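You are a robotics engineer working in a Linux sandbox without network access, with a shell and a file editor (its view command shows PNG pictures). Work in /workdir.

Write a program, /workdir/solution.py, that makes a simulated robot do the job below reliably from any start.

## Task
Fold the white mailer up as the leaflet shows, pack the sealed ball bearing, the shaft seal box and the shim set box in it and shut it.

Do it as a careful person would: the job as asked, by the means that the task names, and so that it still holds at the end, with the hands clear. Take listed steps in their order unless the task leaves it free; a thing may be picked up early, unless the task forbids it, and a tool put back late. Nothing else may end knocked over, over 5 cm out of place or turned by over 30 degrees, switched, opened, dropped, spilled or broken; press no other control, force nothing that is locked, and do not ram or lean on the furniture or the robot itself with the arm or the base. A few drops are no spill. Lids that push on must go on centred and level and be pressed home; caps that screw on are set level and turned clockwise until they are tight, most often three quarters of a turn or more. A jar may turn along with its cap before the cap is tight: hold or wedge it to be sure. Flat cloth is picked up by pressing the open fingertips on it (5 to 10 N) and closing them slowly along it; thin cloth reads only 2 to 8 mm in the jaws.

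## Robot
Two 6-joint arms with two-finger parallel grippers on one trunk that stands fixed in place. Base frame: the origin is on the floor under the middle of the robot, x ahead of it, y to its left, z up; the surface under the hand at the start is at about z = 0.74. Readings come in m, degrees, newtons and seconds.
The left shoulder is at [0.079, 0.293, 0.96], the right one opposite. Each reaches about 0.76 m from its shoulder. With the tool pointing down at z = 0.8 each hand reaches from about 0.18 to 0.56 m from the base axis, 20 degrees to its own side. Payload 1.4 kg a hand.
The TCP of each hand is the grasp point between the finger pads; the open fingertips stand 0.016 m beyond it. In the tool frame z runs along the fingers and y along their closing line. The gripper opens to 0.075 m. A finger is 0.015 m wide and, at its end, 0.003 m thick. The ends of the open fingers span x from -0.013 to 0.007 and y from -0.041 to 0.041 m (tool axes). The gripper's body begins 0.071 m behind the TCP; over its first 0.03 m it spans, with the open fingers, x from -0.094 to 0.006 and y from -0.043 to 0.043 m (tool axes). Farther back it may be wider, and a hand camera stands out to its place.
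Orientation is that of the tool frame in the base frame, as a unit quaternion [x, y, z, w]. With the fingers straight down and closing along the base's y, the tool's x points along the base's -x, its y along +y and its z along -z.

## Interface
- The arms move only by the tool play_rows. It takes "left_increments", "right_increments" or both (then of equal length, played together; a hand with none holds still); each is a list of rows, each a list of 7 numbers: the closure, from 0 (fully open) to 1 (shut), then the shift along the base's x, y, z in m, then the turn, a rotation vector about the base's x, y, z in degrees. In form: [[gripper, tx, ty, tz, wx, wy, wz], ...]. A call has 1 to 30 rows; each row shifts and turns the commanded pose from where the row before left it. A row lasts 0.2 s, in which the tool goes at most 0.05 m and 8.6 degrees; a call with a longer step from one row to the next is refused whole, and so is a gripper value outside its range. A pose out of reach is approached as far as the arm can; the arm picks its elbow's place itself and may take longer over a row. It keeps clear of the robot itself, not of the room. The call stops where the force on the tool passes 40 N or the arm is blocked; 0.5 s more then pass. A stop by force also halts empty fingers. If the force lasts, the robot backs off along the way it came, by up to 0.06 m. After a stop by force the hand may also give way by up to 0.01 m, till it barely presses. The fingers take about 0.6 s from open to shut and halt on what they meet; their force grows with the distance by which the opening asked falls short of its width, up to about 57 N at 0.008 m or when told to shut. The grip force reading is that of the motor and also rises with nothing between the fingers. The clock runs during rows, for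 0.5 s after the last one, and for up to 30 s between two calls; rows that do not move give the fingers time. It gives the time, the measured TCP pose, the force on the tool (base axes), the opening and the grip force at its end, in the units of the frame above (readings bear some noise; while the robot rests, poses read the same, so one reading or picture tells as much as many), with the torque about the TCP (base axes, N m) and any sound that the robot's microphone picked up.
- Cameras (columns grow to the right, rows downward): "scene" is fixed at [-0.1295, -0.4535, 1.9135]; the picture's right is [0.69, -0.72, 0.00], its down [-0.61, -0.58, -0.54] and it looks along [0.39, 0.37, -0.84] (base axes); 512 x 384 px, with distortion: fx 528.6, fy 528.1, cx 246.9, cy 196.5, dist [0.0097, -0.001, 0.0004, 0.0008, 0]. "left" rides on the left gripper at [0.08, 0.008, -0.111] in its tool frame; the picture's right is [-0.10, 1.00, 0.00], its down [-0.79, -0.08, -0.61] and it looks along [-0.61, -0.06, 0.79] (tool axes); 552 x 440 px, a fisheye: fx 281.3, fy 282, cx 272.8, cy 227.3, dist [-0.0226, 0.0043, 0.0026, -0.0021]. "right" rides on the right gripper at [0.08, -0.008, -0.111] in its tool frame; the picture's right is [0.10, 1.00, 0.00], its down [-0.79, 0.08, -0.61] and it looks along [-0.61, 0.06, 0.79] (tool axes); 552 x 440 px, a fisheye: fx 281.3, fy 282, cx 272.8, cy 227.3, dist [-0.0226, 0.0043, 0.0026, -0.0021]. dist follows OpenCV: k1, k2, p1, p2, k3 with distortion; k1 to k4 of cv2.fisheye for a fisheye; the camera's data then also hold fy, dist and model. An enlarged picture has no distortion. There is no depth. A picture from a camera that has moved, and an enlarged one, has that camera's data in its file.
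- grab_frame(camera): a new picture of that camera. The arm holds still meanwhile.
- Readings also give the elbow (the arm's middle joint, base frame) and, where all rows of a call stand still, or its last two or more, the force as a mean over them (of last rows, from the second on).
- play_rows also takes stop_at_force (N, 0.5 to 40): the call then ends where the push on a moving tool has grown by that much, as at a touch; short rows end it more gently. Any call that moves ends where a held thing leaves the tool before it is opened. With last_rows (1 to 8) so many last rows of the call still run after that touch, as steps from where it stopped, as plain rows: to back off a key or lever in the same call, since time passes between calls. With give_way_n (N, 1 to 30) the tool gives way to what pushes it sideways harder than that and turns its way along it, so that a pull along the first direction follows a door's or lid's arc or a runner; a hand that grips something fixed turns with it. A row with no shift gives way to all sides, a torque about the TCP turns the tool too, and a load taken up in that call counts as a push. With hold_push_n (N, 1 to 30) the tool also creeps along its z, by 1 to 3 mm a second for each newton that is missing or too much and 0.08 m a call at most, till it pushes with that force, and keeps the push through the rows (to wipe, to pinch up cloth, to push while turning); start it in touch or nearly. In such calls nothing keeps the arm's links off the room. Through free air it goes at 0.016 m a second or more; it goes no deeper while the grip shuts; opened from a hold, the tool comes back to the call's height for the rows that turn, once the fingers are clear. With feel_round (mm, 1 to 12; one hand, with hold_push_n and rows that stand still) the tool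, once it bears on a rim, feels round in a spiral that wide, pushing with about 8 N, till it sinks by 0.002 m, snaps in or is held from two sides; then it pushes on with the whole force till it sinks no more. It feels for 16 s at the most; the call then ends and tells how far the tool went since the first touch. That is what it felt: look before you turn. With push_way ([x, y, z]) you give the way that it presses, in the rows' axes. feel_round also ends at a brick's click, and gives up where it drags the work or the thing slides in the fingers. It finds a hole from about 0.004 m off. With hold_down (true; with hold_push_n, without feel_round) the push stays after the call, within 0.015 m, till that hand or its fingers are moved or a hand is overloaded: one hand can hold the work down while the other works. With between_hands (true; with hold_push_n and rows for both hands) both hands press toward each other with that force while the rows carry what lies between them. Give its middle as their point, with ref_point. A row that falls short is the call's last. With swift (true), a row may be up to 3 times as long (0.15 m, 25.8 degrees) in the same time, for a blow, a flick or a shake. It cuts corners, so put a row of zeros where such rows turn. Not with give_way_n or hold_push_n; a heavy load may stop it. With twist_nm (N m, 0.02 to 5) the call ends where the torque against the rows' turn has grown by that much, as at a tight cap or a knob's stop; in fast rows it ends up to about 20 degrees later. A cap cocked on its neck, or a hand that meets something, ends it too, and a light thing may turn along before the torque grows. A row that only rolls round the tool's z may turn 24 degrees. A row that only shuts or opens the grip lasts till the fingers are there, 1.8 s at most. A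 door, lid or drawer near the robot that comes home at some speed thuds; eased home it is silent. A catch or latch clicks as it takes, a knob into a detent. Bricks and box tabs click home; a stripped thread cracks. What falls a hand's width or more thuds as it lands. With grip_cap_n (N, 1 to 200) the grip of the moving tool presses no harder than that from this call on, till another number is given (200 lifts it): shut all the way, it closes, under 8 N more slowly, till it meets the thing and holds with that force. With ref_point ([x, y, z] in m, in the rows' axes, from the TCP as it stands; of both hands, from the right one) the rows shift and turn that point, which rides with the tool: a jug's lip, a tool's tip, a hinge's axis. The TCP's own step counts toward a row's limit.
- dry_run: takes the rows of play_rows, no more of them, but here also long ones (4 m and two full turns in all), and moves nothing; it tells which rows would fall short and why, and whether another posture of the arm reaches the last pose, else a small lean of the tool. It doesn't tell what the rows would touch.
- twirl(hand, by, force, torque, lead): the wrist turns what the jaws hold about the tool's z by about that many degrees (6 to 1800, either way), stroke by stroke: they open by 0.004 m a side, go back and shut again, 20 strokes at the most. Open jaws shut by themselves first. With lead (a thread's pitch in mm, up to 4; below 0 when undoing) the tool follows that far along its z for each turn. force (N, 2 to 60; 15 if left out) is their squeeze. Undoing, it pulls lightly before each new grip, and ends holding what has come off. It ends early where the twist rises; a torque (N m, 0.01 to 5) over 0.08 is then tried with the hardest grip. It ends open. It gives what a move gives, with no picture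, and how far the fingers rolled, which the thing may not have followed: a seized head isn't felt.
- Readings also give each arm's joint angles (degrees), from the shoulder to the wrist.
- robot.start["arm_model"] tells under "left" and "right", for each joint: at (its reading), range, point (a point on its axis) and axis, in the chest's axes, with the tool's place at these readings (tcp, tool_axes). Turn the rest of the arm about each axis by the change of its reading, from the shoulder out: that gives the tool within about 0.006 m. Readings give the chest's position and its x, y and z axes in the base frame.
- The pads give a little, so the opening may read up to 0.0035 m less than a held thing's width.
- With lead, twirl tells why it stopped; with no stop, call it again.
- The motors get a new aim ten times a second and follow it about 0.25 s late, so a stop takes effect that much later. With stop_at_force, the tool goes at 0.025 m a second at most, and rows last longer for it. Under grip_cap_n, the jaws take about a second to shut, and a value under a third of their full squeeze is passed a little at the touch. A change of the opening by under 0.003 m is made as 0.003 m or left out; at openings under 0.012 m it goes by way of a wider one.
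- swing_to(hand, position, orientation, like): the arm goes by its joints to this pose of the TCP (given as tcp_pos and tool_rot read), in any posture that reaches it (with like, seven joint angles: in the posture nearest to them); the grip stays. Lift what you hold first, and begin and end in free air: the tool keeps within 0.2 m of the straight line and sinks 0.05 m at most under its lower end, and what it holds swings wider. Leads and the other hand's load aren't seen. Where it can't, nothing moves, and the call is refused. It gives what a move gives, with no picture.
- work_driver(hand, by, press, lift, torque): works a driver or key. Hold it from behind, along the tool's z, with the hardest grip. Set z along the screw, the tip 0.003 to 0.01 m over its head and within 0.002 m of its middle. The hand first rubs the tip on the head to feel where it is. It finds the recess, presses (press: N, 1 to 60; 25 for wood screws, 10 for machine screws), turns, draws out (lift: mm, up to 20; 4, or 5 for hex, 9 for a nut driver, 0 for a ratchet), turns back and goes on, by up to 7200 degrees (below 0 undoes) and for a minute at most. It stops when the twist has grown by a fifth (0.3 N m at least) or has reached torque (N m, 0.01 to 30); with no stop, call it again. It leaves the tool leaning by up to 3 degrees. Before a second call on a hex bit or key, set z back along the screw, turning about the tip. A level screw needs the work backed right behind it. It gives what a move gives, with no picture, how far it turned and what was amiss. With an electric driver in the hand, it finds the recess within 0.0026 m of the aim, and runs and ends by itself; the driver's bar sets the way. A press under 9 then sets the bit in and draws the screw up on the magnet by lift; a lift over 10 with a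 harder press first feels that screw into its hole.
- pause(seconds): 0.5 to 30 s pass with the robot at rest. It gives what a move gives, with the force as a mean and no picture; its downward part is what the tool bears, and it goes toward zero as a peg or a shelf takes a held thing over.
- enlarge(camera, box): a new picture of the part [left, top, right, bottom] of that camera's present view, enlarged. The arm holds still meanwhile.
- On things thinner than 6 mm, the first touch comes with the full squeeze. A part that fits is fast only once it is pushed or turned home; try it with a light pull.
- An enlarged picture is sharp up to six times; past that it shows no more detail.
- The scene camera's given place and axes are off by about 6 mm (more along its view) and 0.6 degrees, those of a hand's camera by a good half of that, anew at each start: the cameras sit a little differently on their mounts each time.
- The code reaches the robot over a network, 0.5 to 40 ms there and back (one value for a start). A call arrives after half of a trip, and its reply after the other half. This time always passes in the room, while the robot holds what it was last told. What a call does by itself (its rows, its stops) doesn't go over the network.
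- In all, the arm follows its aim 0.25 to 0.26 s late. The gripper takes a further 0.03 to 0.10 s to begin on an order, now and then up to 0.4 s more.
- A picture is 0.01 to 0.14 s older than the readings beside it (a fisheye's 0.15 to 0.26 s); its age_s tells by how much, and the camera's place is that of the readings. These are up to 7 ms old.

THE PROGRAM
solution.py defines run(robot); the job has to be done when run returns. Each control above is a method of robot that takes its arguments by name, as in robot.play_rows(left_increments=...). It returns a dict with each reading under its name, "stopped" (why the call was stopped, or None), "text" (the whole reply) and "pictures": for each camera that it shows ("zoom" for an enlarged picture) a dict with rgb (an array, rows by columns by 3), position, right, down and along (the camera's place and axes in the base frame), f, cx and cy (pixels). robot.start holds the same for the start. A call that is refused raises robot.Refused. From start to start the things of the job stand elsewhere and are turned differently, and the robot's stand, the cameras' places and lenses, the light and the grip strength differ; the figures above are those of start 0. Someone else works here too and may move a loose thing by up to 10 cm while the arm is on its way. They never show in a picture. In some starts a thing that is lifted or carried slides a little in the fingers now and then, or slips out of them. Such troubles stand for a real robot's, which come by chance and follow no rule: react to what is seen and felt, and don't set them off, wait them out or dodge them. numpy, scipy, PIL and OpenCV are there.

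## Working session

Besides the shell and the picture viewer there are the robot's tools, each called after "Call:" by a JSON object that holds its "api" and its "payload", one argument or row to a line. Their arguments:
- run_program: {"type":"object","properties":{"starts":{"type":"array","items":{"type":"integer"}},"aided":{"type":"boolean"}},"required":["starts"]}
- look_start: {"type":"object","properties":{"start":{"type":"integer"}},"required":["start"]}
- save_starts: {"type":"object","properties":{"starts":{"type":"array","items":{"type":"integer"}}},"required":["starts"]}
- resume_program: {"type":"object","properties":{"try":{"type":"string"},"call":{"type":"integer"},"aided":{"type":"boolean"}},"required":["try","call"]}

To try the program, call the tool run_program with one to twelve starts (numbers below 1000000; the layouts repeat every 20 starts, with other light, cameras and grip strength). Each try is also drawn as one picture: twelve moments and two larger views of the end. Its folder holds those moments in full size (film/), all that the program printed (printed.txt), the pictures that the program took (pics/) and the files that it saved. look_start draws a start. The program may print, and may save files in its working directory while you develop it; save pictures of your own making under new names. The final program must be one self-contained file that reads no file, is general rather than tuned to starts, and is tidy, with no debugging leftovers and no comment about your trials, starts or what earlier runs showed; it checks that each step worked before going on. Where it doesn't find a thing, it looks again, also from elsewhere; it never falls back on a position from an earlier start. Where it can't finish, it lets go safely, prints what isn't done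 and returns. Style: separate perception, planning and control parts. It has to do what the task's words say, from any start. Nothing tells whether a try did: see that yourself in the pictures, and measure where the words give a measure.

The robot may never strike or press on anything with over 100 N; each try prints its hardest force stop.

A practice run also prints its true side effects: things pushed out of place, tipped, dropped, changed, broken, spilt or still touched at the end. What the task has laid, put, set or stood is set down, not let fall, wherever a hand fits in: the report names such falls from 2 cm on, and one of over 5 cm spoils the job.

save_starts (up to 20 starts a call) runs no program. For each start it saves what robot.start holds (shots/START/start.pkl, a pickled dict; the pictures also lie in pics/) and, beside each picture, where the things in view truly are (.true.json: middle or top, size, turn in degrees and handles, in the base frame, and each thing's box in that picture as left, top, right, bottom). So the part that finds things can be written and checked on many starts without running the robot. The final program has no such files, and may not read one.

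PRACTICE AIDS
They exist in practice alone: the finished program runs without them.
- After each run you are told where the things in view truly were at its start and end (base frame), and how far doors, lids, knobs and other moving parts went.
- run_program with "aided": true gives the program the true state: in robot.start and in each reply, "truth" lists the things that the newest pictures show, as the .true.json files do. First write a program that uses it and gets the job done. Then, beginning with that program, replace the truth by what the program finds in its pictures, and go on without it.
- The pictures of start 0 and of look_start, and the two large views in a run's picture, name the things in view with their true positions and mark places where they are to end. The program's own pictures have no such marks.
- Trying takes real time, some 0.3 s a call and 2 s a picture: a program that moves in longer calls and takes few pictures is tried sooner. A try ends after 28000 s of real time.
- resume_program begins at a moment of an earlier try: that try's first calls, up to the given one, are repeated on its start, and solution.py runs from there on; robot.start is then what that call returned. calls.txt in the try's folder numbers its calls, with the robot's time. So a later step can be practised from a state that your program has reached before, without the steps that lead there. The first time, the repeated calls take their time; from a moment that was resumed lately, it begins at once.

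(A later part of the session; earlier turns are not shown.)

```bash
cd /workdir && ls && wc -l src/*.py
```

```text
__pycache__
build.sh
ck
ck_old
dev.py
exp.py
exp_plain.py
lab.py
model.py
pics
pics.py
runs
shots
show.py
sim.py
solution.py
solution_056.py
src
src_052
src_055
src_057
src_060
start0
stub.py
tmp
  265 src/a_geometry.py
  377 src/b_sight.py
  457 src/c_plan.py
  242 src/d_arms.py
   99 src/e_eyes.py
  474 src/f_job.py
 1914 total
```

```bash
cd /workdir && cat src/f_job.py
```

```text
PARK = {hand: Station(np.eye(4), hand).pose(tool(30, 10), [320, -345, 960]) for hand in HANDS}
SLANT = tool(90, 30)
SET_TIME = 6
NIP = 15
HIGH = 170
FULL_GRIP = 200
TRIES = 3
STROKES = ((38, 9.3), (44, 8.6), (42, 9.7), (38, 7.8), (46, 9.2))
SIDE_WALL = ("outer wall", "wall top", "inner wall")


class Hands:
    """Moves that all steps of the job share."""

    def __init__(self, arms, eyes):
        self.arms = arms
        self.eyes = eyes

    def station(self, hand):
        return Station(self.eyes.frame, hand)

    def route(self, hand, way, height=105):
        """The ways up from where the hand is, across above that height (mm) and down to a pose."""
        level = TABLE + height * MM
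        up, over = self.arms.aim(hand).copy(), way.pose.copy()
        for p in (up, over):
            p[2, 3] += max(0, level - apply(p, np.array(TIP) * MM)[2])
        ease = [Way(pose(place=[0, 0, min(rest, over[2, 3] - way.pose[2, 3])]) @ way.pose, step=step)
                for rest, step in ((0.025, 25), (0.008, 10), (0, 4))]
        return [Way(up, load=NO_LOAD), Way(over, gap=way.gap, free=True, step=40), *ease, Way(rows=2)]

    def travel(self, ways, height=105):
        """Brings free hands to the ends of these ways, and goes on once if the move is cut short."""
        for _ in range(2):
            arrived = self.arms.move({hand: self.route(hand, way, height) for hand, way in ways.items()})
            for hand in ways:
                self.arms.resume(hand)
            if arrived:
                return

    def go(self, ways, height=105):
        self.travel(ways, height)
        self.arms.settle(*ways)

    def park(self, *hands):
        self.travel({hand: Way(PARK[hand]) for hand in hands})

    def hold(self, hand, u, v, rot=SLANT, force=18, brace=0 * Z, other=None, height=105, z=CARD):
        """Presses the card down with one hand, while the other goes to its own start."""
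        above, press = self.station(hand).hold(u, v, rot, force, brace, z)
        self.go({hand: above, **({OTHER[hand]: other} if other else {})}, height)
        self.arms.move({hand: press})

    def hold_rim(self, hand, other, height):
        self.hold(hand, -45, -84, tool(0, 55), 12, other=other, height=height, z=RIM - 2)

    def let_go(self, *hands):
        self.arms.move({hand: [Way(load=NO_LOAD, rows=3), Way(raised(self.arms.aim(hand), 15), step=8)] for hand in hands})

    def relax(self, hand):
        """The ways that take the load off a hand where it stands, so that it does not jump when its jaws open."""
        return [Way(self.arms.where(hand), load=NO_LOAD, rows=3), Way(rows=2)]

    def drop_card(self, hand, gap=30, distance=45):
        """Opens the jaws and draws the fingers back along themselves."""
        back = self.arms.where(hand) @ pose(place=-distance * MM * Z)
        self.arms.move({hand: [*self.relax(hand), Way(gap=gap, rows=3), Way(back, step=12)]})

    def pinch(self, hand, way):
        """Shuts the jaws, and tells whether they have card between them."""
        self.arms.move({hand: [way]}, grip_cap_n=FULL_GRIP)
        return 0.9 < self.arms.opening(hand) < 7

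    def inspect(self, expect={}, vantage=None):
        """Looks at the mailer with both hands, if need be again from higher up."""
        rot, place = vantage or (VANTAGE if self.eyes.angles["right outer wall"] < 45 else LID_VANTAGE)
        for shift in ((0, 0, 0), (20, 0, 70), (-20, -40, 50)):
            self.travel({hand: self.station(hand).way(rot, np.add(place, shift), gap=OPEN) for hand in HANDS})
            if self.eyes.look(expect):
                return
        raise Trouble("the mailer was lost from sight")

    def until(self, done, step, trouble):
        """Does a step till it has worked."""
        for _ in range(2 * TRIES):
            if done():
                return
            step()
        if not done():
            raise Trouble(trouble)

    def repeat(self, step, least, *names):
        """Does a step till some panels rest at that angle or more."""
        self.until(lambda: min(self.eyes.angles[name] for name in names) >= least, step, f"the {' and '.join(names)} would not stay folded")

    def withdraw(self):
        """Takes the load off both hands, opens them and lifts them clear."""
        self.arms.move({hand: [*self.relax(hand), Way(gap=max(30, self.arms.opening(hand) + 8), rows=3)] for hand in HANDS},
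                       grip_cap_n=FULL_GRIP)
        self.travel({hand: Way(PARK[hand], gap=OPEN) for hand in HANDS}, 220)


class Packer(Hands):
    """Finds the parts, sets them aside and packs them."""

    def search(self, part):
        """Looks over the table with both hands till one sees the part."""
        for rot, place in SEARCH:
            self.travel({hand: Station(np.eye(4), hand).way(rot, place, gap=OPEN) for hand in HANDS}, HIGH)
            if any(self.eyes.sight(part, [self.eyes.view(self.eyes.shoot(hand))]) for hand in (part.hand, OTHER[part.hand])):
                return
        raise Trouble(f"the {part.name} is nowhere to be seen")

    def holds(self, part):
        return abs(self.arms.opening(part.hand) - part.size[1] + 1) < 5

    def close_in(self, part, grasp):
        """Brings the open jaws down round a part, looking again on the way, and tells the grasp, or None if the part is not there."""
        hand = part.hand
        self.go({hand: Way(raised(grasp, 55), gap=OPEN)}, HIGH)
        for height, leeway, step in ((24, 20, 12), (0, 6, 6)):
            if not self.eyes.sight(part, [self.eyes.view(self.eyes.shoot(hand))]):
                return None
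            guess, grasp = grasp, min((found[0] for found in grasps(part, self.eyes.parts[part])), key=lambda p: apart(p, grasp)[1])
            if apart(grasp, guess)[0] > leeway * MM or apart(grasp, guess)[1] > 15:
                return None
            self.arms.move({hand: [Way(raised(grasp, height), step=step), Way(rows=2)]})
        return grasp if apply(self.arms.where(hand) - grasp, np.array(TIP) * MM)[2] < 6 * MM else None

    def pick(self, part):
        """Takes a part up, and tells the grasp and its lean."""
        hand, arm = part.hand, self.arms.arm[part.hand]
        self.park(OTHER[hand])
        for _ in range(8):
            if part not in self.eyes.parts:
                self.search(part)
            others = self.eyes.others(part)
            grasp, lean = min(grasps(part, self.eyes.parts.pop(part)),
                              key=lambda found: arm.strain(found[0]) + found[1] / 100 + crowding(found[0], others) / 5)
            grasp = self.close_in(part, grasp)
            if grasp is None:
                continue
            self.arms.settle(hand, within=2)
            self.arms.move({hand: [Way(gap=0), Way(rows=6)]}, grip_cap_n=part.squeeze)
            if self.holds(part) and self.carry(part, [Way(raised(grasp, CARRY), step=10)]):
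                del self.eyes.parts[part]
                return grasp, lean
            self.arms.move({hand: [Way(gap=OPEN, rows=3), Way(raised(grasp, 55))]})
        raise Trouble(f"the {part.name} could not be picked up")

    def carry(self, part, ways):
        """Moves a part, and tells whether it is still in the jaws."""
        self.arms.move({part.hand: ways}, carrying=True)
        return self.holds(part)

    def put(self, part, over, down, up):
        """Carries a part over a place, sets it down unless it has slipped out, and lifts the open jaws from there."""
        if self.carry(part, over):
            self.arms.settle(part.hand, within=2)
            shift = pose(place=-self.eyes.askew(part))
            self.carry(part, [Way(shift @ way.pose, step=way.step) for way in down] + [Way(rows=2)])
            self.arms.move({part.hand: [Way(gap=part.size[1] + 10), Way(rows=3), up, Way(rows=2)]})
        else:
            self.travel({part.hand: up._replace(gap=OPEN)})

    def make_room(self, needed):
        """Sets aside the parts that lie on these plots of the table."""
        for part in PARTS:
            shoulder = self.arms.arm[part.hand].chain.points[0]
            for _ in range(TRIES):
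                if part not in self.eyes.parts:
                    self.search(part)
                if not (under_part(part, self.eyes.parts[part], 2) & needed).any():
                    break
                grasp, lean = self.pick(part)
                place = free_place(part, lean, grasp[:3, 3], shoulder, needed, self.eyes.table, self.eyes.others(part))
                self.put(part, *aside(lean, place))
                self.eyes.sight(part, [self.eyes.view(self.eyes.shoot(part.hand))])

    def pack(self, part):
        """Sets a part down in the box. One that slips out on the way is looked for and taken again."""
        for _ in range(4):
            self.put(part, *self.station(part.hand).set_down(part, *self.pick(part)))
            if self.eyes.in_box(part):
                self.eyes.packed.add(part)
            self.inspect()
            if part in self.eyes.packed:
                return
        raise Trouble(f"the {part.name} could not be packed")


class Tray(Hands):
    """Lays the blank out and folds it into an open tray."""

    def survey(self):
        """Finds the blank, and looks at it from several sides to learn the arms' errors."""
        for height in (0, 30, 60):
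            self.eyes.frame, sightings = None, []
            for rot, place in SURVEY:
                shift = pose(place=[0, 0 if self.eyes.frame is None else 0.6 * self.eyes.frame[1, 3], height * MM])
                self.arms.move({hand: [Way(Station(shift, hand).pose(rot, place), gap=OPEN, free=True, step=40), Way(rows=3)]
                                for hand in HANDS})
                for hand in HANDS:
                    self.arms.resume(hand)
                    shot = self.eyes.shoot(hand)
                    sightings.append((shot, self.eyes.sight_blank(shot)))
            if self.eyes.learn(sightings):
                return
        raise Trouble("the blank was not seen well enough")

    def bring(self, goal, slide_to):
        """Slides the mailer till it is near a pose."""
        def near(distance, angle):
            return np.less(apart(self.eyes.frame, goal), (distance * MM, angle)).all()

        for _ in range(TRIES + 1):
            if not near(9, 3.5):
                slide_to(goal)
                self.inspect()
        if not near(30, 10):
            raise Trouble("the mailer would not slide into place")

    def tow(self, goal, hand="right"):
        """Slides the tray to a pose by its front wall."""
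        self.park(OTHER[hand])
        self.go({hand: self.station(hand).on_front(80, gap=30)}, HIGH)
        self.arms.move({hand: [self.station(hand).on_front(step=10)]})
        if self.pinch(hand, Way(gap=0, rows=4)):
            self.arms.move({hand: [Station(frame, hand).on_front() for frame in between(self.eyes.frame, goal)] + [Way(rows=2)]})
            self.arms.settle(hand, within=3)
            self.eyes.frame = goal
        self.drop_card(hand)

    def drag(self, spots, goal):
        """Slides the blank to a pose under a fingertip of each hand, on the spot that suits its arm."""
        start = self.eyes.frame
        chosen = {hand: min(((*place, tool(yaw), 5) for place in spots for yaw in (-20, 20, 60)),
                            key=lambda hold: sum(self.arms.arm[hand].strain(Station(frame, hand).hold(*hold)[0].pose)
                                                 for frame in (start, goal))) for hand in HANDS}
        holds = {hand: self.station(hand).hold(*chosen[hand]) for hand in HANDS}
        self.go({hand: holds[hand][0] for hand in HANDS})
        self.arms.move({hand: holds[hand][1] for hand in HANDS})
        self.arms.move({hand: slide(hand, between(start, goal), *chosen[hand]) for hand in HANDS})
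        self.let_go(*HANDS)
        self.eyes.frame = goal

    def pry(self, hand, plan):
        """Pries a flat panel up by its edge."""
        _, bear, rise, off = plan
        self.arms.move({hand: bear})
        self.arms.follow(hand, rise)
        self.arms.move({hand: off})

    def raise_wing(self):
        """Stands the lid's right wing up as a handle."""
        pry, under, over, away = self.station("right").wing_lift()
        lifted = self.eyes.angles["right lid wing"] > 16
        self.hold("left", 185, -60, tool(90, 38, 10), 17, 2.5 * V, under[0] if lifted else pry[0], 60)
        if not lifted:
            self.pry("right", pry)
        self.arms.move({"right": under})
        self.arms.follow("right", over)
        self.arms.move({"right": away})
        self.let_go("left")
        self.inspect({"right lid wing": 52})

    def fold_back_wall(self, hand="right"):
        self.repeat(self.raise_wing, 28 if self.eyes.angles["back wall"] < 20 else 0, "right lid wing")
        reach, over, away = self.station(hand).back_fold(self.eyes.angles)
        self.hold(OTHER[hand], -18, -45, tool(90, 30, 10), other=reach[0], height=60)
        self.arms.move({hand: reach[1:]})
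        self.arms.settle(hand)
        if self.pinch(hand, Way(gap=0, rows=3)) and self.arms.follow(hand, over, hold=SET_TIME):
            self.arms.move({hand: away})
        else:
            self.drop_card(hand)
        self.let_go(OTHER[hand])
        self.inspect({"back wall": 77, "lid": -60, "right lid wing": 42, "left back ear": -10, "right back ear": -10})

    def start_front_wall(self, hand="right"):
        above, stand, nip, roll, off = self.station(hand).front_start()
        self.park(OTHER[hand])
        self.go({hand: above}, 60)
        self.arms.move({hand: stand})
        self.arms.move({hand: nip}, grip_cap_n=NIP)
        self.arms.move({hand: roll})
        self.arms.move({hand: off})
        self.inspect({"front wall": 19})

    def fold_front_wall(self, hand="right"):
        self.repeat(self.start_front_wall, 12, "front wall")
        under, over, away = self.station(hand).front_lift(self.eyes.angles["front wall"])
        self.hold(OTHER[hand], 20, -50, tool(90, 36), 23, -1.5 * U, under[0], 60)
        self.arms.move({hand: under[1:]}, grip_cap_n=FULL_GRIP)
        self.arms.follow(hand, over, hold=SET_TIME)
        self.arms.move({hand: away})
        self.let_go(OTHER[hand])
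        self.inspect({"front wall": 85, "left front ear": -10, "right front ear": -10})

    def fold_ears(self, hand):
        angles = self.eyes.angles
        self.hold(OTHER[hand], 0, -195, tool(-10), 10)
        for wall in ("front", "back"):
            if angles[f"{hand} {wall} ear"] >= 72:
                continue
            reach, pinch, over, away = self.station(hand).ear_twist(wall, angles[wall + " wall"], angles[f"{hand} {wall} ear"])
            self.go({hand: reach[0]}, 85)
            self.arms.move({hand: reach[1:]})
            if self.pinch(hand, pinch):
                self.arms.follow(hand, over, 8, 2)
                self.arms.move({hand: away})
            else:
                self.drop_card(hand)
        self.let_go(OTHER[hand])
        self.inspect({f"{hand} {wall} ear": 85 for wall in ("front", "back")})

    def fold_side(self, hand):
        clicks = self.arms.clicks
        self.until(lambda: self.arms.clicks > clicks, partial(self.roll_side, hand), f"the {hand} wall would not lock")
        above, press = self.station(hand).side_press()
        self.park(OTHER[hand])
        self.go({hand: above}, 80)
        self.arms.move({hand: press}, grip_cap_n=FULL_GRIP)
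        self.let_go(hand)
        walls = [f"{hand} {name}" for name in (*SIDE_WALL, "front ear", "back ear")]
        self.eyes.angles.update(dict.fromkeys([*walls, "front wall", "back wall"], 90))
        self.inspect({"lid": -61})

    def lift_side(self, hand):
        pry = self.station(hand).side_lift()
        self.hold(OTHER[hand], 0, -45, SLANT, 20, 2.5 * V, pry[0])
        self.pry(hand, pry)
        self.let_go(OTHER[hand])
        self.inspect({f"{hand} {name}": angle for name, angle in zip(SIDE_WALL, (6, 17, 1))})

    def roll_side(self, hand):
        """Rolls a side wall in over its ears and locks it. One that gets away from the fingers is let spring back."""
        other, names = OTHER[hand], [f"{hand} {name}" for name in SIDE_WALL]
        sprung = self.eyes.angles[names[-1]] > 35
        self.until(lambda: sprung or spot(names[-1], self.eyes.angles, 0, SIGN[hand] * 228.9)[2] > 20, partial(self.lift_side, hand),
                   f"the {hand} wall would not come off the table")
        under, rise, sink, home = self.station(hand).side_roll(sprung)
        self.hold(other, 0, -45, SLANT, 20, 2.5 * V, under[0])
        self.arms.move({hand: under})
        turned = self.arms.follow(hand, rise) and self.outward(hand, self.arms.aim(hand)) + 7 > self.outward(hand, self.arms.where(hand))
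        self.let_go(other)
        if turned:
            self.eyes.angles.update(dict.fromkeys(names, 90))
        if turned and self.turn_down(hand, sink, home):
            self.arms.move({hand: [*self.relax(hand), Way(gap=28, rows=2), self.station(hand).astride_side(85)]})
        else:
            self.drop_card(hand, OPEN, 80)
            self.inspect(dict(zip(names, (55, 50, 55) if turned else (42, 30, 10))))

    def outward(self, hand, place):
        """How far (mm) the fingertips of a pose are from the box's middle, toward the hand's own side."""
        return SIGN[hand] * apply(inverse(self.eyes.frame) @ place, np.array(TIP) * MM)[1] / MM

    def turn_down(self, hand, sink, home):
        """Turns the inner wall down into its slots. For the first side, the other hand stands the back wall upright."""
        other, angles = OTHER[hand], self.eyes.angles
        reach, draw, away = self.station(other).steady(angles["back wall"], angles[other + " back ear"])
        first = angles[other + " inner wall"] < 90
        if first:
            self.go({other: reach[0]}, 85)
            self.arms.move({other: reach[1:] + draw})
        clicks = self.arms.clicks
        if self.arms.follow(hand, sink) and self.arms.move({hand: home}):
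            for height, gap in STROKES:
                if self.arms.clicks > clicks or not self.stroke(hand, height, gap):
                    break
        if first:
            self.arms.move({other: away})
        return self.arms.clicks > clicks

    def stroke(self, hand, height, gap):
        """Strokes the double wall downward from a height, and tells whether the jaws had the wall between them."""
        self.eyes.frame = self.eyes.frame @ pose(place=SIGN[hand] * (self.outward(hand, self.arms.where(hand)) - 95) * MM * V)
        self.arms.move({hand: [*self.relax(hand), Way(gap=20), Way(rows=2), self.station(hand).astride_side(height, step=6), Way(rows=2)]})
        self.arms.move({hand: [Way(gap=gap), Way(rows=6)]})
        return 6 < self.arms.opening(hand) < 17 and self.arms.move({hand: self.station(hand).side_stroke(height, self.arms.squeeze(hand))})


class Lid(Hands):
    """Folds the lid's wings and its tuck, and shuts it."""

    def twist_wing(self, side):
        """The hand on the wing's side can turn it only so far; the other hand does the rest."""
        name = side + " lid wing"
        hand, first, last, time = (side, 20, 136, 2) if self.eyes.angles[name] < 62 else (OTHER[side], 84, 147, SET_TIME)
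        reach, pinch, over, away = self.station(side).wing_twist(self.eyes.angles, self.eyes.angles[name], first, last)
        self.park(OTHER[hand])
        self.go({hand: reach[0]}, HIGH)
        self.arms.move({hand: reach[1:]})
        if self.pinch(hand, pinch):
            self.arms.move({hand: over})
            self.arms.wait(time)
            self.arms.move({hand: away})
        else:
            self.drop_card(hand)
        self.inspect({name: round(0.58 * last), "lid": -60})

    def twist_tuck(self, hand="right"):
        beyond, draw, pinch, over, away = self.station(hand).tuck_twist(self.eyes.angles)
        self.hold_rim(OTHER[hand], beyond, HIGH)
        self.arms.move({hand: draw})
        if self.pinch(hand, pinch):
            self.arms.move({hand: over})
            self.arms.move({hand: away})
        else:
            self.drop_card(hand)
        self.let_go(OTHER[hand])
        self.inspect({"lid": -14, "tuck": 60})

    def shut(self, hand="right"):
        other, angles = OTHER[hand], self.eyes.angles
        beyond, bend, enter, home = self.station(hand).lid_tuck(angles["back wall"] + angles["lid"], angles["tuck"])
        if angles["lid"] < 15:
            self.hold_rim(other, beyond, 240)
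        else:
            self.go({hand: beyond}, 240)
        self.arms.track(hand, bend, [0, 2])
        self.let_go(other)
        self.arms.move({other: [self.station(other).way(*SHUT_VANTAGE, gap=OPEN)]})
        self.arms.track(hand, enter, [2])
        self.arms.move({hand: home})
        self.arms.wait(SET_TIME)
        self.let_go(hand)
        self.eyes.angles.update({side + " lid wing": 89 for side in HANDS})
        self.inspect({"lid": 88, "tuck": 78}, SHUT_VANTAGE)


class Job(Packer, Tray, Lid):
    """The steps of the leaflet, with the packing before the lid."""

    def lay_out(self):
        place = first_place(self.eyes.table)
        self.make_room(swept(self.eyes.frame, place) | wing_work(place) | tray_work(SECOND_PLACE))
        self.inspect()
        self.bring(place, partial(self.drag, [(-10, -140), (45, -140), (95, -122)]))

    def move_on(self):
        self.make_room(swept(self.eyes.frame, SECOND_PLACE) | tray_work(SECOND_PLACE))
        self.bring(SECOND_PLACE, partial(self.drag, [(-10, -140)]))

    def steps(self):
        def fold(what, step, least, *names):
            return "fold " + what, partial(self.repeat, step, least, *names)

        return [("find the blank", self.survey), ("lay it out", self.lay_out),
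                fold("the back wall", self.fold_back_wall, 66, "back wall"), ("move it on", self.move_on),
                fold("the front wall", self.fold_front_wall, 72, "front wall"),
                *(fold(f"the {side} ears", partial(self.fold_ears, side), 72, side + " front ear", side + " back ear") for side in HANDS[::-1]),
                *((f"fold the {side} wall", partial(self.fold_side, side)) for side in HANDS),
                *(("pack the " + part.name, partial(self.pack, part)) for part in PARTS),
                *(fold(f"the {side} wing", partial(self.twist_wing, side), 82, side + " lid wing") for side in HANDS),
                ("draw the tray near", partial(self.bring, LAST_PLACE, self.tow)),
                fold("the tuck", self.twist_tuck, 45, "tuck"), fold("the lid shut", self.shut, 81, "lid")]


def run(robot):
    arms = Arms(robot)
    job = Job(arms, Eyes(arms))
    steps = job.steps()
    try:
        while steps:
            steps[0][1]()
            del steps[0]
        print("The mailer is packed and shut.")
    except (Trouble, robot.Refused) as trouble:
        print(f"Stopped, as {trouble}. Not done: " + ", ".join(name for name, _ in steps) + ".")
    job.withdraw()
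```

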